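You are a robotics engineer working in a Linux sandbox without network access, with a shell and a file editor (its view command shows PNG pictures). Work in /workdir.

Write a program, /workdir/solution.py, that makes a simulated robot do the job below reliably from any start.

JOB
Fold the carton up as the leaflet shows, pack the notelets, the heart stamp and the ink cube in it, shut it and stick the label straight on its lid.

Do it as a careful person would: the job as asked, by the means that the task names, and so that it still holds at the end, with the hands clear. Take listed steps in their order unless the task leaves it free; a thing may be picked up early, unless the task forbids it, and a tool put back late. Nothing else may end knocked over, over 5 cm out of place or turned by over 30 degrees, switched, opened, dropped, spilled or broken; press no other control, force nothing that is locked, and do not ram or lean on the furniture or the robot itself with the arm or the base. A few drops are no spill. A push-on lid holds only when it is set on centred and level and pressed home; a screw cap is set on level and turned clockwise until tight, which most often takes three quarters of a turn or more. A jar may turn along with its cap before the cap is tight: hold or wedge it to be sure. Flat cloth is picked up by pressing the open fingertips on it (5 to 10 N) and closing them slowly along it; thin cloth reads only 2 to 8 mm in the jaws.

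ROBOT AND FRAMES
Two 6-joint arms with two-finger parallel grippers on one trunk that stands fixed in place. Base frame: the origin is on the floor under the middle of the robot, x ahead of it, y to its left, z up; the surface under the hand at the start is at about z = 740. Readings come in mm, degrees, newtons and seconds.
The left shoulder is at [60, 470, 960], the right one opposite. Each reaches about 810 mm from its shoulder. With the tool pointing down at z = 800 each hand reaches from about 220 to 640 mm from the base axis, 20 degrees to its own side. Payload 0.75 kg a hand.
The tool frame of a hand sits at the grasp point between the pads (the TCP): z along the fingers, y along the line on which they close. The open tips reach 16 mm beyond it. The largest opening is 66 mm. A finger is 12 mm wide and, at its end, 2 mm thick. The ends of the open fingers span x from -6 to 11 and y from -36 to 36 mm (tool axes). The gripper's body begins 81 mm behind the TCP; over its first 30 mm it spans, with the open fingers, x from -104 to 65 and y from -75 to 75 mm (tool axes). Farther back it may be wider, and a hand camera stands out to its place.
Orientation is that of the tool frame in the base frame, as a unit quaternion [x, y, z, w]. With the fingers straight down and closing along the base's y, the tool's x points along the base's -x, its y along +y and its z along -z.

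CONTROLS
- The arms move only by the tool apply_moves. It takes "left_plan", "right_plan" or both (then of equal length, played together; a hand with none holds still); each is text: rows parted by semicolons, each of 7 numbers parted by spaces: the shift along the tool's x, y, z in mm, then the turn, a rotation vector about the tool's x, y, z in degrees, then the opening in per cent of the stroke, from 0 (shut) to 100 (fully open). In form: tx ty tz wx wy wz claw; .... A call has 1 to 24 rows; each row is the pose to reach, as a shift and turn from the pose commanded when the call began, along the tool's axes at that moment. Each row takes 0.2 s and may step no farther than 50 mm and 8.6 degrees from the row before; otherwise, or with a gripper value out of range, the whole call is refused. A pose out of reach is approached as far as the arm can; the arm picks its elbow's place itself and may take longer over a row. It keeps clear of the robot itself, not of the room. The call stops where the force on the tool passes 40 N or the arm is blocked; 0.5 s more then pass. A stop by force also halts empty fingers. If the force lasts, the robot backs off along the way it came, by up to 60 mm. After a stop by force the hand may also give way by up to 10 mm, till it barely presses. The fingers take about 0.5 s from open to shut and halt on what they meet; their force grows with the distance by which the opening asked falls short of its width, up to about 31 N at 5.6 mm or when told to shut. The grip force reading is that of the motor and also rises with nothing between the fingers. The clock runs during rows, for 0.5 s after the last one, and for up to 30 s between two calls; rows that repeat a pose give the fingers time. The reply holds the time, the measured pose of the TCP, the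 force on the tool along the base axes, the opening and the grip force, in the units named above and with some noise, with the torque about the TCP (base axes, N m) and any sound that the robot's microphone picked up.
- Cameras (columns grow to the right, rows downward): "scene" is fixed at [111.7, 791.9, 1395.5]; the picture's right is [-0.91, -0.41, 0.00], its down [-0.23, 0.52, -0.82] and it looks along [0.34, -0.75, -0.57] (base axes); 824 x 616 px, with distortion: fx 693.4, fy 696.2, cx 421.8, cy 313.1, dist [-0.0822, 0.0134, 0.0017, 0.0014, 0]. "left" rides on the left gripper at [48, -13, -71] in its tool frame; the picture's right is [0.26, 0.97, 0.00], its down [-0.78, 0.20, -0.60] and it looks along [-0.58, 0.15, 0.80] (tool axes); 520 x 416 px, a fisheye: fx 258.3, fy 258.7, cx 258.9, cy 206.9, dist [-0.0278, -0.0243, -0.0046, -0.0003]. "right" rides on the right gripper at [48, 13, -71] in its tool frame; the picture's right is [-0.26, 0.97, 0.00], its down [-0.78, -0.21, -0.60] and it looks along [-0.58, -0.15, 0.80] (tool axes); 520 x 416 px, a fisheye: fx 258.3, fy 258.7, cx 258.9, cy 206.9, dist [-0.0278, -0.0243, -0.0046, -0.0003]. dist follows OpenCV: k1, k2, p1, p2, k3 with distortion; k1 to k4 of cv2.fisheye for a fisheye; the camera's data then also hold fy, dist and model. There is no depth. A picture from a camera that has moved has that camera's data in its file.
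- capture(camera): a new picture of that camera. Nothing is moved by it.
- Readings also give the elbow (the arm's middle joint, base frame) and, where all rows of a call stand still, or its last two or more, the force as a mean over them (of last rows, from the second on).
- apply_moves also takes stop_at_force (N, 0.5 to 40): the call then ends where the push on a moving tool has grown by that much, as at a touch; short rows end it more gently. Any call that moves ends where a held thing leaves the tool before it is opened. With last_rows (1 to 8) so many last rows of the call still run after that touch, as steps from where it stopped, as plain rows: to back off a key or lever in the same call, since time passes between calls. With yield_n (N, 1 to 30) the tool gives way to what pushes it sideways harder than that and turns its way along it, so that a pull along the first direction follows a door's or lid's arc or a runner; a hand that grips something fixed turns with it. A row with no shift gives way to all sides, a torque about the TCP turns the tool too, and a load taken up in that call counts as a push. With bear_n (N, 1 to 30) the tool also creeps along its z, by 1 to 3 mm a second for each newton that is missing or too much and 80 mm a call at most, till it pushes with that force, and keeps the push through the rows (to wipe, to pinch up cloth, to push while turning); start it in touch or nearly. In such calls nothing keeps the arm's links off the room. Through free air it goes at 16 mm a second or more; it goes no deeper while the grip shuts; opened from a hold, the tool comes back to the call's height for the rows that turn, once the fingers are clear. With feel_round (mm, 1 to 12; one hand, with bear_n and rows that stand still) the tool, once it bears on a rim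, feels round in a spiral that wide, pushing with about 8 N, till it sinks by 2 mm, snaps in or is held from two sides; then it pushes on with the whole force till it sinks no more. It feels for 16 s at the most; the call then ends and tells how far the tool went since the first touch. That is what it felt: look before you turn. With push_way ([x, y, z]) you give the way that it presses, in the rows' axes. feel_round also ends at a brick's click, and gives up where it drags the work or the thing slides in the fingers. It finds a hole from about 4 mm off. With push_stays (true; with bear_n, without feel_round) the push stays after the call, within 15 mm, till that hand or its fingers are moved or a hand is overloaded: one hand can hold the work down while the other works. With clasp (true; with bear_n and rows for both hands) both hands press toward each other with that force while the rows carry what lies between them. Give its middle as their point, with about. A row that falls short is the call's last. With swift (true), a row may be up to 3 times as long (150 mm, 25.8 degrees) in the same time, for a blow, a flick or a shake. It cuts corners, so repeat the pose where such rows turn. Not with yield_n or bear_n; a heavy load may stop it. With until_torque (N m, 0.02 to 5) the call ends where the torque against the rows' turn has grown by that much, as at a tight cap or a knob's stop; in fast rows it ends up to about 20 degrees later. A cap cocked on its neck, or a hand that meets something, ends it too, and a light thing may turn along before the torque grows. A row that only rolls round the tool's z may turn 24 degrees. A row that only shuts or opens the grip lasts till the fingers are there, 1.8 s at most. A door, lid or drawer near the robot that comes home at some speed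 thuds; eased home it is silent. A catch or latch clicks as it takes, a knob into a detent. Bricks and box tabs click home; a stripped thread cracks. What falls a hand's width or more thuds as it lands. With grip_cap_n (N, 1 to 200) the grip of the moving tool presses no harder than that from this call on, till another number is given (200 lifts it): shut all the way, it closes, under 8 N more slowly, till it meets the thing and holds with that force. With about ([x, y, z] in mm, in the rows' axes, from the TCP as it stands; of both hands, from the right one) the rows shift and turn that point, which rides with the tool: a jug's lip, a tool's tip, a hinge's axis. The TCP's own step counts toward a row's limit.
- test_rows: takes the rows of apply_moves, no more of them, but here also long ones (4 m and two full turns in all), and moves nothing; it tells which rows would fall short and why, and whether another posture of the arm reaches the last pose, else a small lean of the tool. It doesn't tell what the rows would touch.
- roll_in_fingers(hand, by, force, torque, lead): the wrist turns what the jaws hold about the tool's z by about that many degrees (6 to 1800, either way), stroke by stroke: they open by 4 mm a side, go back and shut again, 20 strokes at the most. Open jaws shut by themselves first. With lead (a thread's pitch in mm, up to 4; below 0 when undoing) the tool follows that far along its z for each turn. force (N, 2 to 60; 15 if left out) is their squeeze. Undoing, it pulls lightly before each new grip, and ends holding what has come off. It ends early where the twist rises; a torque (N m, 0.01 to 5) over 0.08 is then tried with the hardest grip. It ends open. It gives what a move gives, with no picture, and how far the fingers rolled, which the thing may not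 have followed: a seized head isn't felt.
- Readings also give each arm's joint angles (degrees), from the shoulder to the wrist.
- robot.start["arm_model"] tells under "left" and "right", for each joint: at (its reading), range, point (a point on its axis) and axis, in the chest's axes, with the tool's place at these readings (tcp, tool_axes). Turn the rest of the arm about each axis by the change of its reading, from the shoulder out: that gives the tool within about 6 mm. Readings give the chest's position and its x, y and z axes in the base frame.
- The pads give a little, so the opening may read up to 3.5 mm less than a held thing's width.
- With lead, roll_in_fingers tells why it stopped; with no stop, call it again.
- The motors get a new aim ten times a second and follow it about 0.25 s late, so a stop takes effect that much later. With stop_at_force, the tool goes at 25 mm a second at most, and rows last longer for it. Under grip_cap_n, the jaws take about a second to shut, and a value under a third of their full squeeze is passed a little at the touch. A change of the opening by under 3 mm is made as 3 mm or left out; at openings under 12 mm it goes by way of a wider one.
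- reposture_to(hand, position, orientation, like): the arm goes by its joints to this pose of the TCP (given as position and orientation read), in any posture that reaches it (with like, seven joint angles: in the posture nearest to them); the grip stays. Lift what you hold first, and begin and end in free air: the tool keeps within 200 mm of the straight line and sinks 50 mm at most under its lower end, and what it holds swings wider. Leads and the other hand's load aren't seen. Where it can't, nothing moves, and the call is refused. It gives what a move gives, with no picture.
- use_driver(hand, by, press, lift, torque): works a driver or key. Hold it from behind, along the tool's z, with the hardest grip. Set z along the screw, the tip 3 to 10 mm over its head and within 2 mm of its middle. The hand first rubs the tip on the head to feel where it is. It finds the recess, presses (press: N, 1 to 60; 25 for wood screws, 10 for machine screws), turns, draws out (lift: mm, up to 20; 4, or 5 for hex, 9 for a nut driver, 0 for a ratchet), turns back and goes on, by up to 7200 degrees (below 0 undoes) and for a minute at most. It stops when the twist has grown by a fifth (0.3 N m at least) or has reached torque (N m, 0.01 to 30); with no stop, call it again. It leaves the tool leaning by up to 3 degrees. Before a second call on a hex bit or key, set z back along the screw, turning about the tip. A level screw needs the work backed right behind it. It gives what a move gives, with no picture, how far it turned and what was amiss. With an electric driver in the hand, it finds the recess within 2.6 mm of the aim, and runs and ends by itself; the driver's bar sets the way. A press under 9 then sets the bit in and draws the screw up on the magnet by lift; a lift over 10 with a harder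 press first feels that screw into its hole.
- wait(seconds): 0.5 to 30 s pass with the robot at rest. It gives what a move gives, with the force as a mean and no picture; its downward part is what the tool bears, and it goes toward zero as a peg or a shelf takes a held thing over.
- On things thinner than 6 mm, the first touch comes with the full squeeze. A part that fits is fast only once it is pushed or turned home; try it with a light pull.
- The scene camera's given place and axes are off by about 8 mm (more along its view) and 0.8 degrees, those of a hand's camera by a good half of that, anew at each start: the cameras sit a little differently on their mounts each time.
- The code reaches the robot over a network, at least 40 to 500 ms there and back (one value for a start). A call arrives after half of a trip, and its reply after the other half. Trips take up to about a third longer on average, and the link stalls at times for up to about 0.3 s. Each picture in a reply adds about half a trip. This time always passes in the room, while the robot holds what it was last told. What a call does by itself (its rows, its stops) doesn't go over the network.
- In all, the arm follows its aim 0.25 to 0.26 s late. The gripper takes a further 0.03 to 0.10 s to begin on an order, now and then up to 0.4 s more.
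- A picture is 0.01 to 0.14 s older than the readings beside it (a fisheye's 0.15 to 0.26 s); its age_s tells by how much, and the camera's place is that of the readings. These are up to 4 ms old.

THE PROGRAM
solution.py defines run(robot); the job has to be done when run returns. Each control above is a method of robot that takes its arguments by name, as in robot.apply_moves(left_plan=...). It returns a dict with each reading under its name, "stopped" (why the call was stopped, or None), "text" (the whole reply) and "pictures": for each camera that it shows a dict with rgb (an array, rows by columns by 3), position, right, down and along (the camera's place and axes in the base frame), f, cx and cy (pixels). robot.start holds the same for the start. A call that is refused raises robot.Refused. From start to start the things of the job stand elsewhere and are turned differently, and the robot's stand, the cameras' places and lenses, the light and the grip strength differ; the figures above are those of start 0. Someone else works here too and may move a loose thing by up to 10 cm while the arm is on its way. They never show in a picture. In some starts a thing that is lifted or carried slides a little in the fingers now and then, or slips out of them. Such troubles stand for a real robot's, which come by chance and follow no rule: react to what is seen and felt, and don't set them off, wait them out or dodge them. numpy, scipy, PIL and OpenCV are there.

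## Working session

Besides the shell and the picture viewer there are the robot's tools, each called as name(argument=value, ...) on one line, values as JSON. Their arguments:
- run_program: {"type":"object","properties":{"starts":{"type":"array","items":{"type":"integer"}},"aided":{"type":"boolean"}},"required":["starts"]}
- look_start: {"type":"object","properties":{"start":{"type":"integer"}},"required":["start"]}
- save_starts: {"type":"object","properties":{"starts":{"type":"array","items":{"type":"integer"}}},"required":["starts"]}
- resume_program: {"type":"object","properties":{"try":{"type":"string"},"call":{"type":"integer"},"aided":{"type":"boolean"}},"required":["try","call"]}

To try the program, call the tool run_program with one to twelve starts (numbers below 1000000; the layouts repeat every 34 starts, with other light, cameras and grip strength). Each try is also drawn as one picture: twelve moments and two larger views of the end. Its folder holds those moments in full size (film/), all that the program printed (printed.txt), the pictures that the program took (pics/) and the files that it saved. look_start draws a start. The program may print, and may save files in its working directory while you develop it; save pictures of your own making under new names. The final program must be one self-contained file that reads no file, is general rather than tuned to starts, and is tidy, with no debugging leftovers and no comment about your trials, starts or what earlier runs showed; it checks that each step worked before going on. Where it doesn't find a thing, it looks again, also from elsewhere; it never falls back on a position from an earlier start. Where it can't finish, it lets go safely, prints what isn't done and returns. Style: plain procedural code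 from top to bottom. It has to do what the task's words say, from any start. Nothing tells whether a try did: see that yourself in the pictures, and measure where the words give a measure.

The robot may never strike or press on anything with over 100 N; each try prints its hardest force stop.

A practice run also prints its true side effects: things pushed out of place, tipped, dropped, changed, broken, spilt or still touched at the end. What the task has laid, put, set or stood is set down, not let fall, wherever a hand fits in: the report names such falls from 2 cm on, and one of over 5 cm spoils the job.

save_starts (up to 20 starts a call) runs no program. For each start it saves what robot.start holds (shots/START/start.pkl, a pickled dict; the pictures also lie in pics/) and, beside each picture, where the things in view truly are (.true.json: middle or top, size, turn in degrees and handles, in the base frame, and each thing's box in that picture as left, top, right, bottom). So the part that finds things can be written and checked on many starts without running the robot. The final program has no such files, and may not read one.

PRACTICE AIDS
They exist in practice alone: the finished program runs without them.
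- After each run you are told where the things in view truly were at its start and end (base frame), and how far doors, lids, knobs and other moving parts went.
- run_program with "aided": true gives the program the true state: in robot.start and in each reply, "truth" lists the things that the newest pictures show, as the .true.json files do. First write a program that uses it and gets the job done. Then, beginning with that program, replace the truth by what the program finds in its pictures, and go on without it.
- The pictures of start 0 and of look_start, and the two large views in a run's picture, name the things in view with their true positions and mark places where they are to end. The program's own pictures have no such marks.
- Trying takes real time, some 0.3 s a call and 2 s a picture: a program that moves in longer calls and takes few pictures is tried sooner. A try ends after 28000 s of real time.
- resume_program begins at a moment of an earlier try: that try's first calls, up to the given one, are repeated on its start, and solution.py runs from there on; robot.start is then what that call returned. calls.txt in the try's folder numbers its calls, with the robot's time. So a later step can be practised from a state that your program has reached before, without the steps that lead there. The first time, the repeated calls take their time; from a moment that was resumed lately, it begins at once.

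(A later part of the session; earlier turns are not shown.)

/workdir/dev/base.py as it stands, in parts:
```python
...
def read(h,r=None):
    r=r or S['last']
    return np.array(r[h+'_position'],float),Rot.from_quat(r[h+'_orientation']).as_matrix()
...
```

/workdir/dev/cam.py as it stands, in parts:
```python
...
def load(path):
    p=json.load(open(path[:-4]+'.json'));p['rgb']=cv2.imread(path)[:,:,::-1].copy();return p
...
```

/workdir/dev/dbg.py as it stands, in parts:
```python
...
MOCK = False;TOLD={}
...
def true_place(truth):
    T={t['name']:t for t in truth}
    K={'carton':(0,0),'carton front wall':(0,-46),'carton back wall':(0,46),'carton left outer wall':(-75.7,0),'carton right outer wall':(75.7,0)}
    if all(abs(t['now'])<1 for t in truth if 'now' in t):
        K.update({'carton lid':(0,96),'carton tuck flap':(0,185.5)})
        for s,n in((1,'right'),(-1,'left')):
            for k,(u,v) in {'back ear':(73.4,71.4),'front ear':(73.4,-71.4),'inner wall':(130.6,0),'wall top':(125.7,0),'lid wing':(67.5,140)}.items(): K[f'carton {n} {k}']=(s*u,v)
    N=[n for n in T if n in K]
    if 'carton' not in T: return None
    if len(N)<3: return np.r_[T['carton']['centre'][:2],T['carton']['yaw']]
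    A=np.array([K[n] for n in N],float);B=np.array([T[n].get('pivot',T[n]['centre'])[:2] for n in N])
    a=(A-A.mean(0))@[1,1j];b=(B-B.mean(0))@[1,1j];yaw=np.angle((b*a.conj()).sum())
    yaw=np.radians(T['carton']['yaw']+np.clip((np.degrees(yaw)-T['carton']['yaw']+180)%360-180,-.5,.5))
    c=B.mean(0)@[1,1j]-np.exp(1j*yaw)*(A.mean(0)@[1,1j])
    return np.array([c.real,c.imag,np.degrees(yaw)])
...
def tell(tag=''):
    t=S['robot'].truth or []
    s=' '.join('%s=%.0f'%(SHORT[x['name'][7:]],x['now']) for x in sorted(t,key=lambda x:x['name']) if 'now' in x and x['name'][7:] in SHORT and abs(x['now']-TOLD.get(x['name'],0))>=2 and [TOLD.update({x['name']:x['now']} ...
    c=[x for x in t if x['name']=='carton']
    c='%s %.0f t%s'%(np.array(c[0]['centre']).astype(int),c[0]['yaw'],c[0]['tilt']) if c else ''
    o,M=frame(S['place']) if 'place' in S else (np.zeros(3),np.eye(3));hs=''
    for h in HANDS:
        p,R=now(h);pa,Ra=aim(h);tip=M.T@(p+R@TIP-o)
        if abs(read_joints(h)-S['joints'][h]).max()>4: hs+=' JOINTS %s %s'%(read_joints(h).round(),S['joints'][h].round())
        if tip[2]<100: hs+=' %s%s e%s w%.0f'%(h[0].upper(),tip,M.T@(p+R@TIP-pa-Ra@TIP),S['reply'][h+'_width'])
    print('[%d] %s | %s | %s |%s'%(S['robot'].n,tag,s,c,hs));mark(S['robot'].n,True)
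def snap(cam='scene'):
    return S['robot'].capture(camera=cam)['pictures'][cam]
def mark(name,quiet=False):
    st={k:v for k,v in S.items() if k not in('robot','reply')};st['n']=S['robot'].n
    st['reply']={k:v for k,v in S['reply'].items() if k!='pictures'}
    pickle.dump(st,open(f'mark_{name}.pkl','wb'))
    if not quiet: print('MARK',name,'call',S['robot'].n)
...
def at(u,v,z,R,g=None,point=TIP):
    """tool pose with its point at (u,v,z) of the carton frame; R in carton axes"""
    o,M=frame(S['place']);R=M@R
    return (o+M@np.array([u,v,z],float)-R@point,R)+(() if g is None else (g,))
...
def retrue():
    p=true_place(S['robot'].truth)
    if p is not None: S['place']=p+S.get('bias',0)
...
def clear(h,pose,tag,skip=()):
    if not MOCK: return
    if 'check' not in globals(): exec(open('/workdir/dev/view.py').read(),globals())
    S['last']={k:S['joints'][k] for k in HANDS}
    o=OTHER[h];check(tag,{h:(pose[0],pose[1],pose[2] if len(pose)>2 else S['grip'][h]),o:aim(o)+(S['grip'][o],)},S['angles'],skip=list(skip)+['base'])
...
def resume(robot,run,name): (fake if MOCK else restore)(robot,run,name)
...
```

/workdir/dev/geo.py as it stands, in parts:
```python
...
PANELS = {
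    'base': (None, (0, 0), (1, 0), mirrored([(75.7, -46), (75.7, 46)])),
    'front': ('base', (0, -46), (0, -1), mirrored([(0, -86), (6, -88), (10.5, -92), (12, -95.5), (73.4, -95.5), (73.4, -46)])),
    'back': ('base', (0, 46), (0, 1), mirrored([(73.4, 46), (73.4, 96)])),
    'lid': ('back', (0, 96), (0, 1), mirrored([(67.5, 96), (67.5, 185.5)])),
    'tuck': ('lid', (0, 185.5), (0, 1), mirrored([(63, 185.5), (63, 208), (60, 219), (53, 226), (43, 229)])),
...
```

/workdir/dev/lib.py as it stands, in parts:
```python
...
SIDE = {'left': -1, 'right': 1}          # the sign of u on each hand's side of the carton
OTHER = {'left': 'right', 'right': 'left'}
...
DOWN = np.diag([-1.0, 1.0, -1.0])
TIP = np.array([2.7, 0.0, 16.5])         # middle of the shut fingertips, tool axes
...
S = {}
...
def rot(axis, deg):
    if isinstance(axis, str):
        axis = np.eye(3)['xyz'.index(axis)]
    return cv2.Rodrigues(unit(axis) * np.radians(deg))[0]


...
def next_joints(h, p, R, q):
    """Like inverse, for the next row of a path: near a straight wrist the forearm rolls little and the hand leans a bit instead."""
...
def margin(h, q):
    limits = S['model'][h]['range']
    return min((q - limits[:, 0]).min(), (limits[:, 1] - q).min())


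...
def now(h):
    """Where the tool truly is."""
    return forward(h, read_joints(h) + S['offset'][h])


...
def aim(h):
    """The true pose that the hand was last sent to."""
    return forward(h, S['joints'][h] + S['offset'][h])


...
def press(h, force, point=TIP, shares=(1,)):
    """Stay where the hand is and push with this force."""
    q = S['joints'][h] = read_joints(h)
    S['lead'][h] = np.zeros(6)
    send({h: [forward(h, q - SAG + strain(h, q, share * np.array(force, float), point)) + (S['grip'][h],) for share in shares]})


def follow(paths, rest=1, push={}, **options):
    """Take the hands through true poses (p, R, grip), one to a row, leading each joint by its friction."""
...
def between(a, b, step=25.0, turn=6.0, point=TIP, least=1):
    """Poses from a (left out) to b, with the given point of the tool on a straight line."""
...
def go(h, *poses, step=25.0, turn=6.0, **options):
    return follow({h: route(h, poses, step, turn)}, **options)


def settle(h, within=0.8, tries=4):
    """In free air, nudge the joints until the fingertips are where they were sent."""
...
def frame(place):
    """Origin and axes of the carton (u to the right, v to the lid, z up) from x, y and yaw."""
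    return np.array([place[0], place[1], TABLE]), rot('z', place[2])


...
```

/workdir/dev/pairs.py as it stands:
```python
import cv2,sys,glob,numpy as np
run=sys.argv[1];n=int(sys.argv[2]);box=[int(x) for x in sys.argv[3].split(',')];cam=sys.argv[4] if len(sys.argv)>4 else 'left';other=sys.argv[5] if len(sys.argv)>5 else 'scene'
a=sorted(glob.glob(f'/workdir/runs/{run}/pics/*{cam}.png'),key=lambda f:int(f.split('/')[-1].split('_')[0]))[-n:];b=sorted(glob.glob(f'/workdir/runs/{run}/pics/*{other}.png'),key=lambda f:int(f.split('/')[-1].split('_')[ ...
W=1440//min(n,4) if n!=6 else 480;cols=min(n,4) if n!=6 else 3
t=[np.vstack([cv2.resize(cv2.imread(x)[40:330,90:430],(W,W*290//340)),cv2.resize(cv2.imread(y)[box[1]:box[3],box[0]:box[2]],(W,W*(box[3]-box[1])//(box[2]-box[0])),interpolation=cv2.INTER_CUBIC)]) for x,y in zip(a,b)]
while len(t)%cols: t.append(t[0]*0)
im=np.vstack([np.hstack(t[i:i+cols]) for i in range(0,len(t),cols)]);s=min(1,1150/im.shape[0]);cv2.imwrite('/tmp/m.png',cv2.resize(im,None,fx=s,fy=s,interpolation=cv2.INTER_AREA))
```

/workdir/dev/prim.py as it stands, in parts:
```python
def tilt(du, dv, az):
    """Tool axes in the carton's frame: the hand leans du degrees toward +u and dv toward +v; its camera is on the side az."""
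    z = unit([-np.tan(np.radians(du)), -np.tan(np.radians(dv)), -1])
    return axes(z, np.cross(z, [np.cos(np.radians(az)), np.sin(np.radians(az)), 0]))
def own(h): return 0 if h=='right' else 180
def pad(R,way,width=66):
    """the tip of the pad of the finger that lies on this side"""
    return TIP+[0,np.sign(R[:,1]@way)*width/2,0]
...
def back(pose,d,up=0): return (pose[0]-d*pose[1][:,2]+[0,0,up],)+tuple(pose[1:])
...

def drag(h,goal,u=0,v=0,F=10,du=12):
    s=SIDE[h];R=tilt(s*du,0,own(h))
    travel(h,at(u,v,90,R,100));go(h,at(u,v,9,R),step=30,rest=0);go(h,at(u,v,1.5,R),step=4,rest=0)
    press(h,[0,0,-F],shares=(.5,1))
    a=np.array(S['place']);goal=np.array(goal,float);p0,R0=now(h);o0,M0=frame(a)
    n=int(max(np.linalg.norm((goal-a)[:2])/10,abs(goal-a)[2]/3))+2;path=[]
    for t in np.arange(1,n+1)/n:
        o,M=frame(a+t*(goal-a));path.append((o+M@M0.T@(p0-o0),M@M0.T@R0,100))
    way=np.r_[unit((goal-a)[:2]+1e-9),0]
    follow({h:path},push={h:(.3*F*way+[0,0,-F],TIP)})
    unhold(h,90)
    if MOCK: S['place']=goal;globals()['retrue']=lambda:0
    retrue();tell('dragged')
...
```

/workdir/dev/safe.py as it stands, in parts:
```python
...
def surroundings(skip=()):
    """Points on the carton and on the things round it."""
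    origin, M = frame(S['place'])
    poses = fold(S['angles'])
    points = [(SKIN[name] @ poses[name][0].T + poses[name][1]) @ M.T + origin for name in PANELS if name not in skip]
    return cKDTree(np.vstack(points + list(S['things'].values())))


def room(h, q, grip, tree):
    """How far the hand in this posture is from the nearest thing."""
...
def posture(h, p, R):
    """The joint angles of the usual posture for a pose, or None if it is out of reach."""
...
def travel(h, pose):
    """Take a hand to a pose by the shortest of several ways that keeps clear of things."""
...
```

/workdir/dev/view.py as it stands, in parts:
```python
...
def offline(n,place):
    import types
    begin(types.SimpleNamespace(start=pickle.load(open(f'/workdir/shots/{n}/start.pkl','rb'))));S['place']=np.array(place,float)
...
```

```bash
cd /workdir/dev; cat >> safe.py <<'E'


def rehearse(h, poses, tree=None):
    """For a path through the poses: the least margin of the joints, the least bend of the wrist and the least room."""
    q, least = posture(h, *poses[0][:2]), np.full(3, np.inf)
    if q is None:
        return -least
    for a, b in zip(poses[:1] + poses, poses):
        for p, R, _ in between(a, b, 25, 12):
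            q, miss = next_joints(h, p, R, q + S['offset'][h])
            q -= S['offset'][h]
            least[:2] = np.minimum(least[:2], [margin(h, q) if miss < 1 else -np.inf, q[4]])
        if tree:
            least[2] = min(least[2], room(h, q, b[2], tree))
    return least
E
cat > t3.py <<'E'
import sys,pickle,numpy as np
src=''.join(open(f).read() for f in 'lib.py geo.py safe.py dbg.py prim.py prim2.py prim3.py prim4.py view.py'.split());exec(src)
T=pickle.load(open('truth.pkl','rb'))
offline(11,(350,10,-90));S['joints']['right']=posture('right',np.array([300,-400,1000.]),DOWN)
far=cKDTree([[0,0,0]])
def jaw(origin,yaw,a,z,beta,w,side,lam):
    M=rot('z',yaw);R=M@rot('x',90-beta)@rot('y',-lam)@tilt(0,0,side)
    return origin+M@[0,a,z]-R@pad(R,[0,0,-1],w),R,w/.66
for n in range(34):
    l=T[n]['label'];E=np.array(l['centre'])-35*rot('z',l['yaw'])[:,1];out='%2d %s %4d'%(n,E[:2].astype(int),l['yaw'])
    for beta in (35,45,55,62):
        best=(-99,)
        for lam in (-30,-15,0,15,30):
            for side in (0,180):
                r=rehearse('left',[jaw(E,l['yaw'],a,z,beta,w,side,lam) for a,z,w in [(-8,30,30),(-6,-10,30),(13,3,0),(32,75,0)]],far)
                sc=min(r[0]-5,r[1]-18,r[2]-10,8)-abs(lam)/10
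                if sc>best[0]: best=(sc,lam,side,r)
        out+=' | %d: %3d %3d %s'%(beta,*best[1:3],best[3].round().astype(int)) if len(best)>1 else ' | none'
    print(out)
for place in [(338,10,-90),(360,10,-90),(350,40,-120),(350,40,-150)]:
    o,M=frame(place)
    for beta in (30,40,50,60):
        print(place,beta,[(lam,side,rehearse('left',[jaw(o+M@[22,35,51],place[2],a,z,beta,0,side,lam) for a,z in [(-30,80),(-48,6),(-80,15)]],far).round().tolist()) for lam in (0,20) for side in (180,)])
E
python3 t3.py
```

```text
 0 [377 363]  -53 | 35:   0   0 [39 56 58] | 45:   0   0 [25 47 64] | 55:   0 180 [44 40 64] | 62:   0 180 [46 37 65]
 1 [358 370]  -68 | 35:   0   0 [27 48 41] | 45:   0   0 [21 39 50] | 55:   0 180 [34 31 64] | 62:   0 180 [37 28 65]
 2 [305 309] -118 | 35:  30   0 [18 51 28] | 45:  30   0 [22 45 35] | 55: -15 180 [25 28 19] | 62: -15 180 [30 26 32]
 3 [316 249]  -70 | 35: -30   0 [26 82 23] | 45: -15   0 [20 64 20] | 55:   0 180 [47 44 34] | 62:   0 180 [48 40 48]
 4 [365 320] -108 | 35: -15   0 [24 38 44] | 45: -15 180 [30 32 50] | 55: -15 180 [35 28 63] | 62: -15 180 [40 28 64]
 5 [280 213]  -99 | 35:   0   0 [ 32  47 -16] | 45:   0   0 [19 38  4] | 55:   0 180 [38 31 23] | 62:   0 180 [42 28 35]
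 6 [329 389]  -53 | 35:   0   0 [30 56 23] | 45:   0   0 [28 47 33] | 55:   0 180 [33 39 52] | 62:   0 180 [34 35 65]
 7 [307 367] -101 | 35:  30   0 [11 49  6] | 45:  30   0 [15 43 15] | 55: -15 180 [23 33 21] | 62: -15 180 [27 30 35]
 8 [353 392] -121 | 35:   0   0 [15 30 45] | 45:  15   0 [27 40 63] | 55:  15   0 [32 34 63] | 62:  15   0 [36 33 64]
 9 [377 290]  -76 | 35:   0   0 [37 48 56] | 45:   0   0 [18 39 64] | 55:   0 180 [45 33 64] | 62:   0 180 [48 31 65]
10 [305 275]  -97 | 35:  30   0 [ 6 35 -1] | 45:  30   0 [15 22  9] | 55:   0 180 [30 25 26] | 62: -15 180 [43 42 35]
11 [348 403] -123 | 35:   0   0 [15 34 42] | 45:  15   0 [27 43 63] | 55:  15   0 [32 36 63] | 62:  15   0 [35 35 64]
12 [306 233]  -62 | 35: -30   0 [28 89 25] | 45: -15   0 [23 70 19] | 55:   0   0 [18 50 29] | 62:   0 180 [53 46 45]
13 [315 433] -120 | 35:  15   0 [19 54 22] | 45:   0   0 [13 28 18] | 55:  15   0 [26 39 49] | 62:  15   0 [29 36 62]
14 [356 203]  -79 | 35:   0   0 [33 53 35] | 45:   0   0 [17 45 45] | 55:   0 180 [51 40 63] | 62:   0 180 [51 38 65]
15 [349 269]  -54 | 35:   0   0 [39 64 43] | 45:   0   0 [28 56 52] | 55:   0   0 [16 50 64] | 62:   0 180 [54 46 65]
16 [309 355]  -66 | 35: -30   0 [31 73 21] | 45: -15 180 [39 56 19] | 55:   0 180 [29 37 31] | 62:   0 180 [31 32 45]
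17 [255 321]  -88 | 35:   0   0 [ 16  53 -16] | 45:   0   0 [17 42  4] | 55:   0 180 [21 32 18] | 62:   0 180 [23 27 26]
18 [393 358]  -75 | 35:   0   0 [30 41 63] | 45:   0   0 [16 32 64] | 55:   0 180 [39 26 64] | 62: -15 180 [52 44 64]
19 [318 304] -120 | 35:  15   0 [14 33 25] | 45:  30   0 [26 46 51] | 55: -15 180 [27 26 26] | 62: -30 180 [37 43 25]
20 [313 230] -104 | 35:  30   0 [ 9 34 15] | 45:  30   0 [20 22 23] | 55: -15 180 [46 42 23] | 62: -15 180 [50 41 37]
21 [403 459]  -95 | 35: -15   0 [21 30 63] | 45:  15   0 [28 28 63] | 55:  15   0 [34 25 63] | 62: -30 180 [42 39 62]
22 [276 172]  -79 | 35:   0   0 [ 37  61 -16] | 45:   0 180 [48 53  4] | 55:   0 180 [51 47 23] | 62:   0 180 [53 44 35]
23 [261 383]  -77 | 35:   0   0 [ 11  54 -16] | 45:   0   0 [12 42  4] | 55:   0 180 [15 32 22] | 62:   0 180 [18 27 30]
24 [395 365] -114 | 35: -15   0 [20 28 63] | 45:  15   0 [31 31 63] | 55:  15   0 [37 27 63] | 62:  15   0 [42 27 64]
25 [395 321]  -79 | 35:   0   0 [34 41 63] | 45:   0   0 [15 33 64] | 55:   0 180 [42 27 64] | 62:   0 180 [46 26 65]
26 [442 403]  -92 | 35: -15   0 [32 35 63] | 45: -15 180 [39 30 63] | 55: -15 180 [45 27 63] | 62: -15 180 [50 28 64]
27 [290 287] -103 | 35:  30   0 [ 9 39 -8] | 45:   0   0 [16 27  4] | 55:  30   0 [19 27 22] | 62: -15 180 [37 38 29]
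28 [348 364]  -93 | 35:   0   0 [15 30 27] | 45: -15 180 [28 41 38] | 55: -15 180 [32 35 54] | 62: -15 180 [36 33 64]
29 [406 232]  -77 | 35:   0   0 [31 49 63] | 45:   0 180 [48 42 64] | 55:   0 180 [49 37 64] | 62:   0 180 [50 36 65]
30 [310 436] -100 | 35:  30   0 [17 58  8] | 45:  30   0 [20 51 16] | 55:  15   0 [17 28 31] | 62:  15   0 [21 25 46]
31 [371 381]  -60 | 35:   0   0 [32 51 55] | 45:   0   0 [22 42 64] | 55:   0 180 [38 34 64] | 62:   0 180 [40 31 65]
32 [328 351]  -97 | 35:  30   0 [12 44 22] | 45: -15 180 [25 41 19] | 55: -15 180 [30 35 36] | 62: -15 180 [34 33 49]
33 [266 286]  -71 | 35:   0   0 [ 33  59 -16] | 45:   0 180 [34 51  4] | 55:   0   0 [15 43 23] | 62:   0 180 [36 39 34]
(338, 10, -90) 30 [(0, 180, [20.0, 64.0, -16.0]), (20, 180, [28.0, 45.0, -16.0])]
(338, 10, -90) 40 [(0, 180, [23.0, 59.0, -16.0]), (20, 180, [32.0, 37.0, -16.0])]
(338, 10, -90) 50 [(0, 180, [25.0, 56.0, 5.0]), (20, 180, [34.0, 29.0, -3.0])]
(338, 10, -90) 60 [(0, 180, [26.0, 55.0, 26.0]), (20, 180, [36.0, 25.0, 17.0])]
(360, 10, -90) 30 [(0, 180, [19.0, 63.0, -9.0]), (20, 180, [27.0, 43.0, -8.0])]
(360, 10, -90) 40 [(0, 180, [22.0, 57.0, -7.0]), (20, 180, [31.0, 35.0, -6.0])]
(360, 10, -90) 50 [(0, 180, [24.0, 55.0, 11.0]), (20, 180, [33.0, 28.0, 10.0])]
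(360, 10, -90) 60 [(0, 180, [25.0, 55.0, 33.0]), (20, 180, [34.0, 24.0, 29.0])]
(350, 40, -120) 30 [(0, 180, [34.0, 37.0, -15.0]), (20, 180, [9.0, 27.0, 5.0])]
(350, 40, -120) 40 [(0, 180, [38.0, 30.0, -13.0]), (20, 180, [6.0, 10.0, 8.0])]
(350, 40, -120) 50 [(0, 180, [39.0, 25.0, 7.0]), (20, 180, [42.0, -10.0, 20.0])]
(350, 40, -120) 60 [(0, 180, [39.0, 28.0, 29.0]), (20, 180, [42.0, 6.0, 39.0])]
(350, 40, -150) 30 [(0, 180, [-inf, -inf, -inf]), (20, 180, [36.0, 37.0, 33.0])]
(350, 40, -150) 40 [(0, 180, [-1.0, 6.0, 28.0]), (20, 180, [8.0, 30.0, 55.0])]
(350, 40, -150) 50 [(0, 180, [44.0, -5.0, 41.0]), (20, 180, [-17.0, 28.0, 55.0])]
(350, 40, -150) 60 [(0, 180, [43.0, 12.0, 56.0]), (20, 180, [17.0, 31.0, 55.0])]
```

```bash
cd /workdir/dev; cat > prim4.py <<'E'

def true_label():
    t=[x for x in S['robot'].truth if x['name']=='label']
    return (np.array(t[0]['centre']),t[0]['yaw'],t[0].get('tilt'),t[0].get('foot_top_z')) if t else None
def jaw(origin,yaw,a,z,beta,w,style):
    """lower pad's tip at (0,a,z) of a frame whose y runs along the label"""
    M=rot('z',yaw);R=M@rot('x',90-beta)@rot('y',-style[0])@tilt(0,0,style[1])
    return origin+M@[0,a,z]-R@pad(R,[0,0,-1],w),R,w/.66
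def label_style(h,E,yaw):
    tree=surroundings(list(PANELS)[1:]);o,M=frame(S['place']);best=(-99,);far=cKDTree([[0,0,0]])
    for beta in (55,62):
        for style in [(lam,side) for lam in (0,-15,15,-30,30) for side in (180,0)]:
            a=rehearse(h,[jaw(E,yaw,a,z,beta,w,style) for a,z,w in [(-8,30,30),(-6,-10,30),(13,3,0),(32,75,0)]],far)
            b=rehearse(h,[jaw(o+M@[22,35,51],S['place'][2],a,z,beta,0,style) for a,z in [(-30,80),(-48,6),(-80,15)]],far)
            r=np.minimum(a,b);sc=min(r[0]-4,r[1]-15,r[2]-8,8)-abs(style[0])/10-beta/10
            if sc>best[0]: best=(sc,beta,style,a,b)
    print(best);return best[1:3]
def take_label(h,L,yaw):
    E=L-35*rot('z',yaw)[:,1];S['style']=beta,style=label_style(h,E,yaw);P=lambda a,z,w=30:jaw(E,yaw,a,z,beta,w,style)
    def st(tag): snap(h);print(S['robot'].n,tag,true_label(),S['reply'][h+'_width'])
    travel(h,P(-8,35));go(h,P(-6,-7),step=15,rest=1);settle(h,.8,3);st('before');clear(h,aim(h),'before')
    go(h,P(4.5,-7),P(10,3),step=4,rest=1);st('lifted')
    follow({h:[P(10,3,w) for w in (24,18,12,6,0)]},rest=3,grip_cap_n=200);st('shut')
    go(h,P(15,20,0),P(27,42,0),P(35,65,0),P(30,90,0),step=6,rest=1);st('off');S['things'].pop('label')
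    t=true_label();return (now(h)[0]+now(h)[1]@TIP-t[0])[2]/np.sin(np.radians(beta))+35 if not MOCK else 55
def lay_label(h,ell,top=50.5):
    beta,style=S['style'];o,M=frame(S['place']);E=o+M@[22,35,top];yaw=S['place'][2];P=lambda a,z,w=0:jaw(E,yaw,a,z,beta,w,style);print('ell',ell)
    def st(tag): snap(h);snap(OTHER[h]);print(S['robot'].n,tag,true_label(),S['reply'][h+'_width']);mark(S['robot'].n,True)
    def arc(g):
        c=ell*(1-np.radians(min(beta-g,42))**2/10);return P(-c*np.cos(np.radians(g)),c*np.sin(np.radians(g)))
    S['load'][h]=50;travel(h,back(arc(beta),0,40));go(h,back(arc(beta),0,5),step=10);settle(h,.7,3);S['load'][h]=0;st('over')
    go(h,arc(beta),arc(45),step=4);st('45')
    go(h,arc(35),arc(25),step=4);st('25')
    go(h,arc(15),arc(7),step=4);st('7');clear(h,aim(h),'laid')
    c=-ell*.945;z=6
    follow({h:[P(c,z,w) for w in (4,8,12,16)]},rest=2);st('open')
    go(h,P(c-12,z,16),P(c-30,z+8,16),step=4);st('away')
    go(h,P(c-40,z+50,16),step=10);st('up')
E
cat > e30.py <<'E'
def run(robot):
    resume(robot,'056_start11','shut');A=S['angles']
    L=np.array([378,384,815.5])+S['bias']*[1,1,0];yaw=-123
    travel('right',at(200,20,110,tilt(25,0,0),100))
    ell=take_label('left',L,yaw);mark('label')
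    lay_label('left',ell);mark('laid')
E
./b e30.py 11 60 | grep -v '^[0-9\[]'
```

```text
(np.float64(-9.143974835118325), 62, (0, 180), array([ 1.1, 15. , 65.6]), array([27.4, 55.2, 29.4]))
before | L lim 2 plat 79 table 106 out 409 q149 59 14 -173 | R lim 58 plat 133 table 147 out 0 q118 33 39 -79 | hands 489
MARK label call 557
ell 55
laid | L lim 27 plat 33 table 94 out -6 q78 -33 54 -1 | R lim 58 plat 133 table 147 out 0 q118 33 39 -79 | hands 88
MARK laid call 579
start 11 time 43 calls 32
```

```bash
cd /workdir/dev; cat > t3.py <<'E'
import sys,pickle,numpy as np
src=''.join(open(f).read() for f in 'lib.py geo.py safe.py dbg.py prim.py prim2.py prim3.py prim4.py view.py'.split());exec(src)
T=pickle.load(open('truth.pkl','rb'))
offline(11,(340,10,-90));S['joints']['right']=posture('right',np.array([300,-400,1000.]),DOWN)
far=cKDTree([[0,0,0]]);o,M=frame(S['place'])
S['model']['left']['range'][3:]=[[-190,190],[-105,126],[-190,190]]
for n in (11,13,21):
    l=T[n]['label'];E=np.array(l['centre'])-35*rot('z',l['yaw'])[:,1]
    for beta in (55,70):
      for lam in (-45,-30,-15,0,15,30,45):
        f=lambda P:' '.join('%4.0f'%x for x in posture('left',*P[:2])[3:]) if posture('left',*P[:2]) is not None else 'none'
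        print(n,beta,'%3d'%lam,' | '.join([f(jaw(E,l['yaw'],a,z,beta,0,(lam,180))) for a,z in [(-6,-10),(32,75)]]+[f(jaw(o+M@[22,35,51],-90,a,z,beta,0,(lam,180))) for a,z in [(-30,80),(-80,15)]]))
E
python3 t3.py
```

```text
11 55 -45  -98   53   35 |  -80   53    1 | none | none
11 55 -30 -119   37   38 |  -77   32  -13 | none | none
11 55 -15 -162   19   60 |  -38   13  -63 |  -37   86   -7 |  -37   80    4
11 55   0  112   20  128 |   44   23 -155 |  -38   62   -2 |  -42   57   11
11 55  15   77   36  151 |   54   43 -173 |  -42   39    3 |  -54   35   22
11 55  30   62   52  157 |   54   60 -180 |  -56   17   15 |  -94   18   59
11 55  45   54   67  160 |   53   76  177 |  176   10  138 | -167   23  127
11 70 -45  -80   49    4 |  -64   56  -25 | none | none
11 70 -30  -81   31   -8 |  -51   41  -45 | none | none
11 70 -15  -56   13  -46 |  -21   33  -81 |  -24   95  -19 |  -23   83   -9
11 70   0   31   17 -145 |   13   37 -121 |  -20   68  -17 |  -22   59   -7
11 70  15   45   35 -168 |   31   50 -145 |  -15   45  -21 |  -22   35   -7
11 70  30   45   52 -175 |   39   64 -157 |   -0   23  -35 |  -20   11  -12
11 70  45   44   68 -178 |   43   79 -164 |   78   12 -116 |  146   13  179
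13 55 -45  -97   54   42 |  -78   55    4 | none | none
13 55 -30 -121   40   44 |  -75   34  -13 | none | none
13 55 -15 -169   22   64 |  -31   14  -71 |  -37   86   -7 |  -37   80    4
13 55   0  108   23  125 |   44   26 -159 |  -38   62   -2 |  -42   57   11
13 55  15   74   38  146 |   53   46 -177 |  -42   39    3 |  -54   35   22
13 55  30   59   53  152 |   52   63  176 |  -56   17   15 |  -94   18   59
13 55  45   50   67  156 |   50   77  173 |  176   10  138 | -167   23  127
13 70 -45  -80   49   10 |  -63   57  -22 | none | none
13 70 -30  -84   32   -2 |  -50   42  -44 | none | none
13 70 -15  -62   12  -41 |  -21   33  -83 |  -24   95  -19 |  -23   83   -9
13 70   0   36   17 -154 |   14   38 -125 |  -20   68  -17 |  -22   59   -7
13 70  15   45   36 -174 |   31   51 -149 |  -15   45  -21 |  -22   35   -7
13 70  30   44   52 -180 |   38   65 -161 |   -0   23  -35 |  -20   11  -12
13 70  45   42   67  177 |   41   79 -168 |   78   12 -116 |  146   13  179
21 55 -45  -77   57   19 |  -68   61   -3 | none | none
21 55 -30  -89   40   22 |  -67   44  -11 | none | none
21 55 -15 -111   22   31 |  -55   25  -30 |  -37   86   -7 |  -37   80    4
21 55   0  166   10  100 |    9   14 -101 |  -38   62   -2 |  -42   57   11
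21 55  15   99   25  153 |   55   29 -156 |  -42   39    3 |  -54   35   22
21 55  30   81   43  161 |   63   48 -170 |  -56   17   15 |  -94   18   59
21 55  45   70   60  163 |   64   65 -176 |  176   10  138 | -167   23  127
21 70 -45  -62   57   -7 |  -55   65  -26 | none | none
21 70 -30  -61   41  -15 |  -46   52  -39 | none | none
21 70 -15  -48   24  -36 |  -28   40  -61 |  -24   95  -19 |  -23   83   -9
21 70   0    4   16  -98 |    2   36  -94 |  -20   68  -17 |  -22   59   -7
21 70  15   47   27 -149 |   29   43 -125 |  -15   45  -21 |  -22   35   -7
21 70  30   56   44 -165 |   44   56 -144 |   -0   23  -35 |  -20   11  -12
21 70  45   57   60 -172 |   52   70 -155 |   78   12 -116 |  146   13  179
```

```bash
cd /workdir/dev; python3 - <<'E'
s=open('prim.py').read()
s=s.replace("def drag(h,goal,u=0,v=0,F=10,du=12):","def drag(h,goal,u=0,v=0,F=10,du=12,z=0):")
s=s.replace("travel(h,at(u,v,90,R,100));go(h,at(u,v,9,R),step=30,rest=0);go(h,at(u,v,1.5,R),step=4,rest=0)","travel(h,at(u,v,max(90,z+40),R,100));go(h,at(u,v,z+9,R),step=30,rest=0);go(h,at(u,v,z+1.5,R),step=4,rest=0)")
open('prim.py','w').write(s)
s=open('prim4.py').read()
s=s.replace("(0,-15,15,-30,30)","(0,-12,12,-24,24,-32)")
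open('prim4.py','w').write(s)
E
cat > e30.py <<'E'
def run(robot):
    resume(robot,'056_start11','shut');A=S['angles']
    L=np.array([378,384,815.5])+S['bias']*[1,1,0];yaw=-123
    drag('left',(350,75,-90),0,0,8,5,49);snap('left');retrue();tell('at')
    travel('right',at(200,20,110,tilt(25,0,0),100))
    ell=take_label('left',L,yaw);mark('label')
    lay_label('left',ell);mark('laid')
E
./b e30.py 11 60 | grep -v '^[0-9\[]'
```

```text
(-0.6000000000000005, 62, (-24, 180), array([24.7, 23.9, 53.2]), array([19.1, 82.9, 24.3]))
before | L lim 25 plat 55 table 98 out 340 q153 -98 23 6 | R lim 50 plat 150 table 147 out 0 q106 29 42 -70 | hands 393
MARK label call 565
ell 55
laid | L lim 19 plat 43 table 86 out -17 q66 -33 82 -3 lid:6 | R lim 50 plat 150 table 147 out 0 q106 29 42 -70 | hands 32
MARK laid call 587
start 11 time 53 calls 40
```

resume_program(try="056_start11", call=547, aided=true)

```text
start 11: the program ran to its end; ended at 960 s after 46 calls; force stops 0; side effects: none; picture: runs/059_start11/film.png
truly, at the start (base frame, mm): carton middle [362.0, 33.0, 741.0], turned -90.0 degrees; notelets middle [407.0, -319.0, 755.0], turned -87.0 degrees; carton inside top [366.0, 33.0, 742.0], turned -90.0 degrees; heart stamp middle [497.0, -330.0, 757.0], turned -98.0 degrees; ink cube middle [577.0, -316.0, 755.0], turned -85.0 degrees; label middle [378.0, 384.0, 815.0], turned -123.0 degrees; carton left outer wall middle [362.0, 134.0, 741.0], turned to -0.0 degrees (shut 90.0, open 0.0); carton left front ear middle [292.0, 126.0, 741.0], turned to -0.0 degrees (shut 90.0, open 0.0); carton left wall top middle [362.0, 162.0, 741.0], turned to -0.0 degrees (shut 90.0, open 0.0); carton front wall middle [291.0, 33.0, 741.0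], turned to 0.0 degrees (shut 90.0, open 0.0); carton left inner wall middle [362.0, 188.0, 741.0], turned to -0.0 degrees (shut 90.0, open 0.0); carton left back ear middle [431.0, 126.0, 741.0], turned to 0.0 degrees (shut 90.0, open 0.0); carton back wall middle [433.0, 33.0, 741.0], turned to -0.0 degrees (shut 90.0, open 0.0); carton right front ear middle [292.0, -60.0, 741.0], turned to -0.0 degrees (shut 90.0, open 0.0); carton left lid wing middle [504.0, 119.0, 741.0], turned to 0.0 degrees (shut 90.0, open 0.0); carton right outer wall middle [362.0, -68.0, 741.0], turned to -0.0 degrees (shut 90.0, open 0.0)
truly, at the end (base frame, mm): label middle [338.0, 3.0, 791.0], turned -83.0 degrees; carton right wall top middle [352.0, 8.0, 791.0], turned to 87.1 degrees (shut 90.0, open 0.0); carton right outer wall middle [353.0, 6.0, 766.0], turned to 89.4 degrees (shut 90.0, open 0.0); carton front wall middle [305.0, 81.0, 766.0], turned to 89.4 degrees (shut 90.0, open 0.0); carton tuck flap middle [307.0, 82.0, 765.0], turned to 88.1 degrees (shut 90.0, open 0.0); carton lid middle [352.0, 82.0, 789.0], turned to 91.4 degrees (shut 90.0, open 0.0); carton back wall middle [397.0, 83.0, 766.0], turned to 91.1 degrees (shut 90.0, open 0.0); carton left wall top middle [350.0, 156.0, 791.0], turned to 94.8 degrees (shut 90.0, open 0.0); carton left lid wing middle [350.0, 150.0, 771.0], turned to 88.8 degrees (shut 90.0, open 0.0); carton left inner wall middle [350.0, 153.0, 766.0], turned to 84.4 degrees (shut 90.0, open 0.0); carton left outer wall middle [350.0, 158.0, 766.0], turned to 89.5 degrees (shut 90.0, open 0.0); gift box parts board middle [492.0, -320.0, 743.0], turned -91.0 degrees; label feeder middle [418.0, 358.0, 777.0], turned -123.0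 degrees
truly, parts that move: carton left outer wall turns from 90 (shut) to 0 (open) degrees: -0 at the start, -0 to 89.5 on the way, 89.5 at the end; carton left front ear turns from 90 (shut) to 0 (open) degrees: -0 at the start, -0 to -0 on the way, -0 at the end; carton left wall top turns from 90 (shut) to 0 (open) degrees: -0 at the start, -0 to 94.8 on the way, 94.8 at the end; carton front wall turns from 90 (shut) to 0 (open) degrees: 0 at the start, 0 to 89.4 on the way, 89.4 at the end; carton left inner wall turns from 90 (shut) to 0 (open) degrees: -0 at the start, -0 to 84.4 on the way, 84.4 at the end; carton left back ear turns from 90 (shut) to 0 (open) degrees: 0 at the start, 0 to 0 on the way, 0 at the end; carton back wall turns from 90 (shut) to 0 (open) degrees: -0 at the start, -0 to 91.1 on the way, 91.1 at the end; carton right front ear turns from 90 (shut) to 0 (open) degrees: -0 at the start, -0 to 89.4 on the way, 89.4 at the end
[554] dragged | F=89 Lin=84 Lwing=89 Lout=90 Ltop=95 lid=92 Rin=92 Rwing=89 Rout=90 Rtop=87 |  |
[555] at | B=91 tuck=88 |  |
(np.float64(-8.624711532381559), 62, (-24, 180), array([24.7, 23.9, 53.2]), array([ 4. , 95.6, 16.7]))
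562 before (array([378., 384., 815.]), -123.0, 0, [815.0, 816.0]) 29.9
564 lifted (array([380., 383., 823.]), -123.0, 0, [815.0, 831.0]) 29.9
566 shut (array([375., 386., 822.]), -122.0, 24, [811.0, 832.0]) 0.3
568 off (array([382., 384., 887.]), -122.0, 63, [856.0, 918.0]) 0.3
MARK label call 568
ell 59.4501772941035
575 over (array([358.,  -3., 823.]), -91.0, 63, [792.0, 855.0]) 0.3
578 45 (array([353.,  -4., 815.]), -90.0, 39, [792.0, 838.0]) 0.3
581 25 (array([344.,  -5., 806.]), -91.0, 17, [792.0, 820.0]) 0.3
584 7 (array([343.,  -1., 801.]), -82.0, 16, [784.0, 817.0]) 0.3
587 open (array([343.,  -1., 799.]), -82.0, 16, [784.0, 814.0]) 15.6
590 away (array([338.,   3., 791.]), -83.0, 16, [783.0, 799.0]) 15.6
593 up (array([338.,   3., 791.]), -83.0, 16, [783.0, 799.0]) 15.6
MARK laid call 593
```

```bash
cd /workdir; python3 dev/pairs.py 059_start11 6 140,110,380,330 left right
```

```text
(no output)
```

View /tmp/m.png

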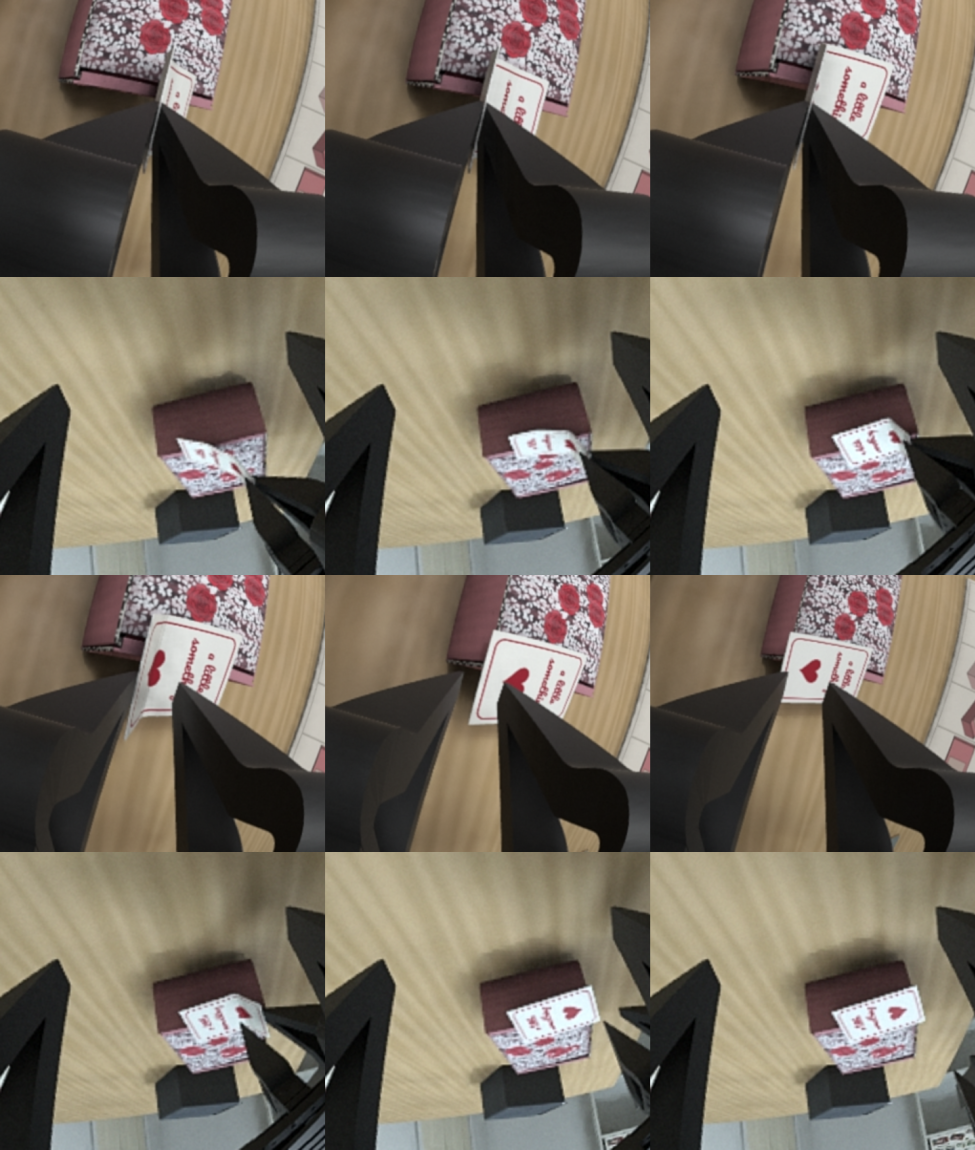

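```bash
cd /workdir/dev; python3 - <<'E'
s=open('dbg.py').read()
s=s.replace("""    if 'carton' not in T: return None
    if len(N)<3: return""","""    if 'carton' not in T and len(N)<2: return None
    if 'carton' in T and len(N)<3: return""")
s=s.replace("    yaw=np.radians(T['carton']['yaw']+","    if 'carton' in T: yaw=np.radians(T['carton']['yaw']+")
s=s.replace("""T=[]""","T=[]")
s=s.replace("if c else ''\n","if c else str(true_place(t))\n")
open('dbg.py','w').write(s)
s=open('prim4.py').read()
s+='''
def smooth(h,top=50):
    s=SIDE[h];R=tilt(s*4,0,own(h)-90*s)
    def st(tag): snap(h);snap(OTHER[h]);print(S['robot'].n,tag,true_label());tell(tag)
    R=tilt(0,0,-90)
    travel(h,at(22,22,top+35,R,26/.66))
    for v in (22,0,-24):
        go(h,at(22,v,top+6,R),step=12,rest=0);go(h,at(22,v,top,R),step=3,rest=0);press(h,[0,0,-8],shares=(.5,1,1));st('press %d'%v);press(h,[0,0,2]);go(h,at(22,v,top+8,R),rest=0)
    go(h,at(22,-24,top+60,R),rest=0);st('done')
'''
open('prim4.py','w').write(s)
E
cat > e31.py <<'E'
def run(robot):
    resume(robot,'059_start11','label');A=S['angles'];S['place']=np.array([351,82,-89.])+S['bias']
    travel('right',at(230,20,110,tilt(25,0,0),100))
    lay_label('left',57);mark('laid');smooth('left');mark('smooth')
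E
./b e31.py 11 60 | grep -v '^[0-9\[]'
```

```text
ell 57
laid | L lim 20 plat 42 table 86 out -17 q67 -33 81 -3 | R lim 52 plat 152 table 147 out 0 q109 31 42 -75 | hands 58
MARK laid call 591
MARK smooth call 616
start 11 time 51 calls 48
```

resume_program(try="059_start11", call=568, aided=true)

```text
start 11: the program ran to its end; ended at 981 s after 51 calls; force stops 0; side effects: none; picture: runs/060_start11/film.png
truly, at the start (base frame, mm): carton middle [362.0, 33.0, 741.0], turned -90.0 degrees; notelets middle [407.0, -319.0, 755.0], turned -87.0 degrees; carton inside top [366.0, 33.0, 742.0], turned -90.0 degrees; heart stamp middle [497.0, -330.0, 757.0], turned -98.0 degrees; ink cube middle [577.0, -316.0, 755.0], turned -85.0 degrees; label middle [378.0, 384.0, 815.0], turned -123.0 degrees; carton left outer wall middle [362.0, 134.0, 741.0], turned to -0.0 degrees (shut 90.0, open 0.0); carton left front ear middle [292.0, 126.0, 741.0], turned to -0.0 degrees (shut 90.0, open 0.0); carton left wall top middle [362.0, 162.0, 741.0], turned to -0.0 degrees (shut 90.0, open 0.0); carton front wall middle [291.0, 33.0, 741.0], turned to 0.0 degrees (shut 90.0, open 0.0); carton left inner wall middle [362.0, 188.0, 741.0], turned to -0.0 degrees (shut 90.0, open 0.0); carton left back ear middle [431.0, 126.0, 741.0], turned to 0.0 degrees (shut 90.0, open 0.0); carton back wall middle [433.0, 33.0, 741.0], turned to -0.0 degrees (shut 90.0, open 0.0); carton right front ear middle [292.0, -60.0, 741.0], turned to -0.0 degrees (shut 90.0, open 0.0); carton left lid wing middle [504.0, 119.0, 741.0], turned to 0.0 degrees (shut 90.0, open 0.0); carton right outer wall middle [362.0, -68.0, 741.0], turned to -0.0 degrees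 (shut 90.0, open 0.0)
truly, at the end (base frame, mm): carton middle [318.0, 76.0, 743.0], turned -69.0 degrees; label middle [341.0, 70.0, 826.0], turned -69.0 degrees; carton lid middle [318.0, 76.0, 804.0], turned to 74.6 degrees (shut 90.0, open 0.0); carton tuck flap middle [277.0, 61.0, 792.0], turned to 100.9 degrees (shut 90.0, open 0.0); carton right wall top middle [343.0, 7.0, 793.0], turned to 86.9 degrees (shut 90.0, open 0.0); carton right lid wing middle [337.0, 11.0, 786.0], turned to 88.3 degrees (shut 90.0, open 0.0); carton back wall middle [360.0, 92.0, 769.0], turned to 90.8 degrees (shut 90.0, open 0.0); carton right outer wall middle [344.0, 5.0, 768.0], turned to 89.5 degrees (shut 90.0, open 0.0); carton front wall middle [274.0, 60.0, 766.0], turned to 89.4 degrees (shut 90.0, open 0.0); carton left lid wing middle [290.0, 138.0, 786.0], turned to 88.3 degrees (shut 90.0, open 0.0); carton left wall top middle [291.0, 145.0, 792.0], turned to 94.7 degrees (shut 90.0, open 0.0); carton right front ear middle [319.0, -2.0, 765.0], turned to 89.4 degrees (shut 90.0, open 0.0); carton left outer wall middle [291.0, 147.0, 768.0], turned to 89.5 degrees (shut 90.0, open 0.0); carton left front ear middle [267.0, 136.0, 765.0], turned to 89.4 degrees (shut 90.0, open 0.0); gift box parts board middle [492.0, -320.0, 743.0], turned -91.0 degrees; label feeder middle [418.0, 358.0, 777.0], turned -123.0 degrees
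truly, parts that move: carton left outer wall turns from 90 (shut) to 0 (open) degrees: -0 at the start, -0 to 89.5 on the way, 89.5 at the end; carton left front ear turns from 90 (shut) to 0 (open) degrees: -0 at the start, -0 to 89.4 on the way, 89.4 at the end; carton left wall top turns from 90 (shut) to 0 (open) degrees: -0 at the start, -0 to 94.8 on the way, 94.7 at the end; carton front wall turns from 90 (shut) to 0 (open) degrees: 0 at the start, 0 to 89.4 on the way, 89.4 at the end; carton left inner wall turns from 90 (shut) to 0 (open) degrees: -0 at the start, -0 to 84.4 on the way, 84.4 at the end; carton left back ear turns from 90 (shut) to 0 (open) degrees: 0 at the start, 0 to 0 on the way, 0 at the end; carton back wall turns from 90 (shut) to 0 (open) degrees: -0 at the start, -0 to 91.1 on the way, 90.8 at the end; carton right front ear turns from 90 (shut) to 0 (open) degrees: -0 at the start, -0 to 89.4 on the way, 89.4 at the end
ell 57
576 over (array([370.,  61., 824.]), -89.0, 64, [792.0, 855.0]) 0.3
579 45 (array([364.,  63., 817.]), -89.0, 45, [792.0, 842.0]) 0.3
582 25 (array([360.,  63., 808.]), -89.0, 25, [792.0, 824.0]) 0.3
585 7 (array([358.,  63., 800.]), -88.0, 4, [789.0, 810.0]) 0.3
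588 open (array([357.,  62., 798.]), -89.0, 2, [790.0, 806.0]) 15.6
591 away (array([329.,  57., 802.]), -102.0, 1, [791.0, 813.0]) 15.6
594 up (array([304.,  54., 827.]), -120.0, 87, [798.0, 856.0]) 15.6
MARK laid call 594
600 press 22 (array([389.,  55., 793.]), -71.0, 3, [789.0, 796.0])
[600] press 22 | F=89 Lfe=89 Lin=84 Lwing=89 Lout=90 Ltop=95 lid=92 Rfe=89 Rin=92 Rout=90 Rtop=87 tuck=88 | [372.1  65.4 -70.7] | L[23.1 21.  52.5] e[-0.4 -0.6 -0.6] w26
607 press 0 (array([372.,  59., 792.]), -60.0, 3, [789.0, 794.0])
[607] press 0 | B=91 | [353.8  65.8 -60.5] | L[21.2  0.9 51.1] e[-0.3  0.2 -1.4] w26
614 press -24 (array([348.,  59., 792.]), -58.0, 3, [789.0, 795.0])
[614] press -24 |  | [329.2  65.5 -57.9] | L[ 21.2 -24.1  51.5] e[-0.4 -0.2 -0.5] w26
619 done (array([341.,  70., 826.]), -69.0, 86, [798.0, 854.0])
[619] done | lid=75 Rwing=88 tuck=101 | [318  76 743] -69 t2 |
MARK smooth call 619
```

```bash
cd /workdir; python3 dev/pairs.py 060_start11 8 180,150,340,290 left right
```

```text
(no output)
```

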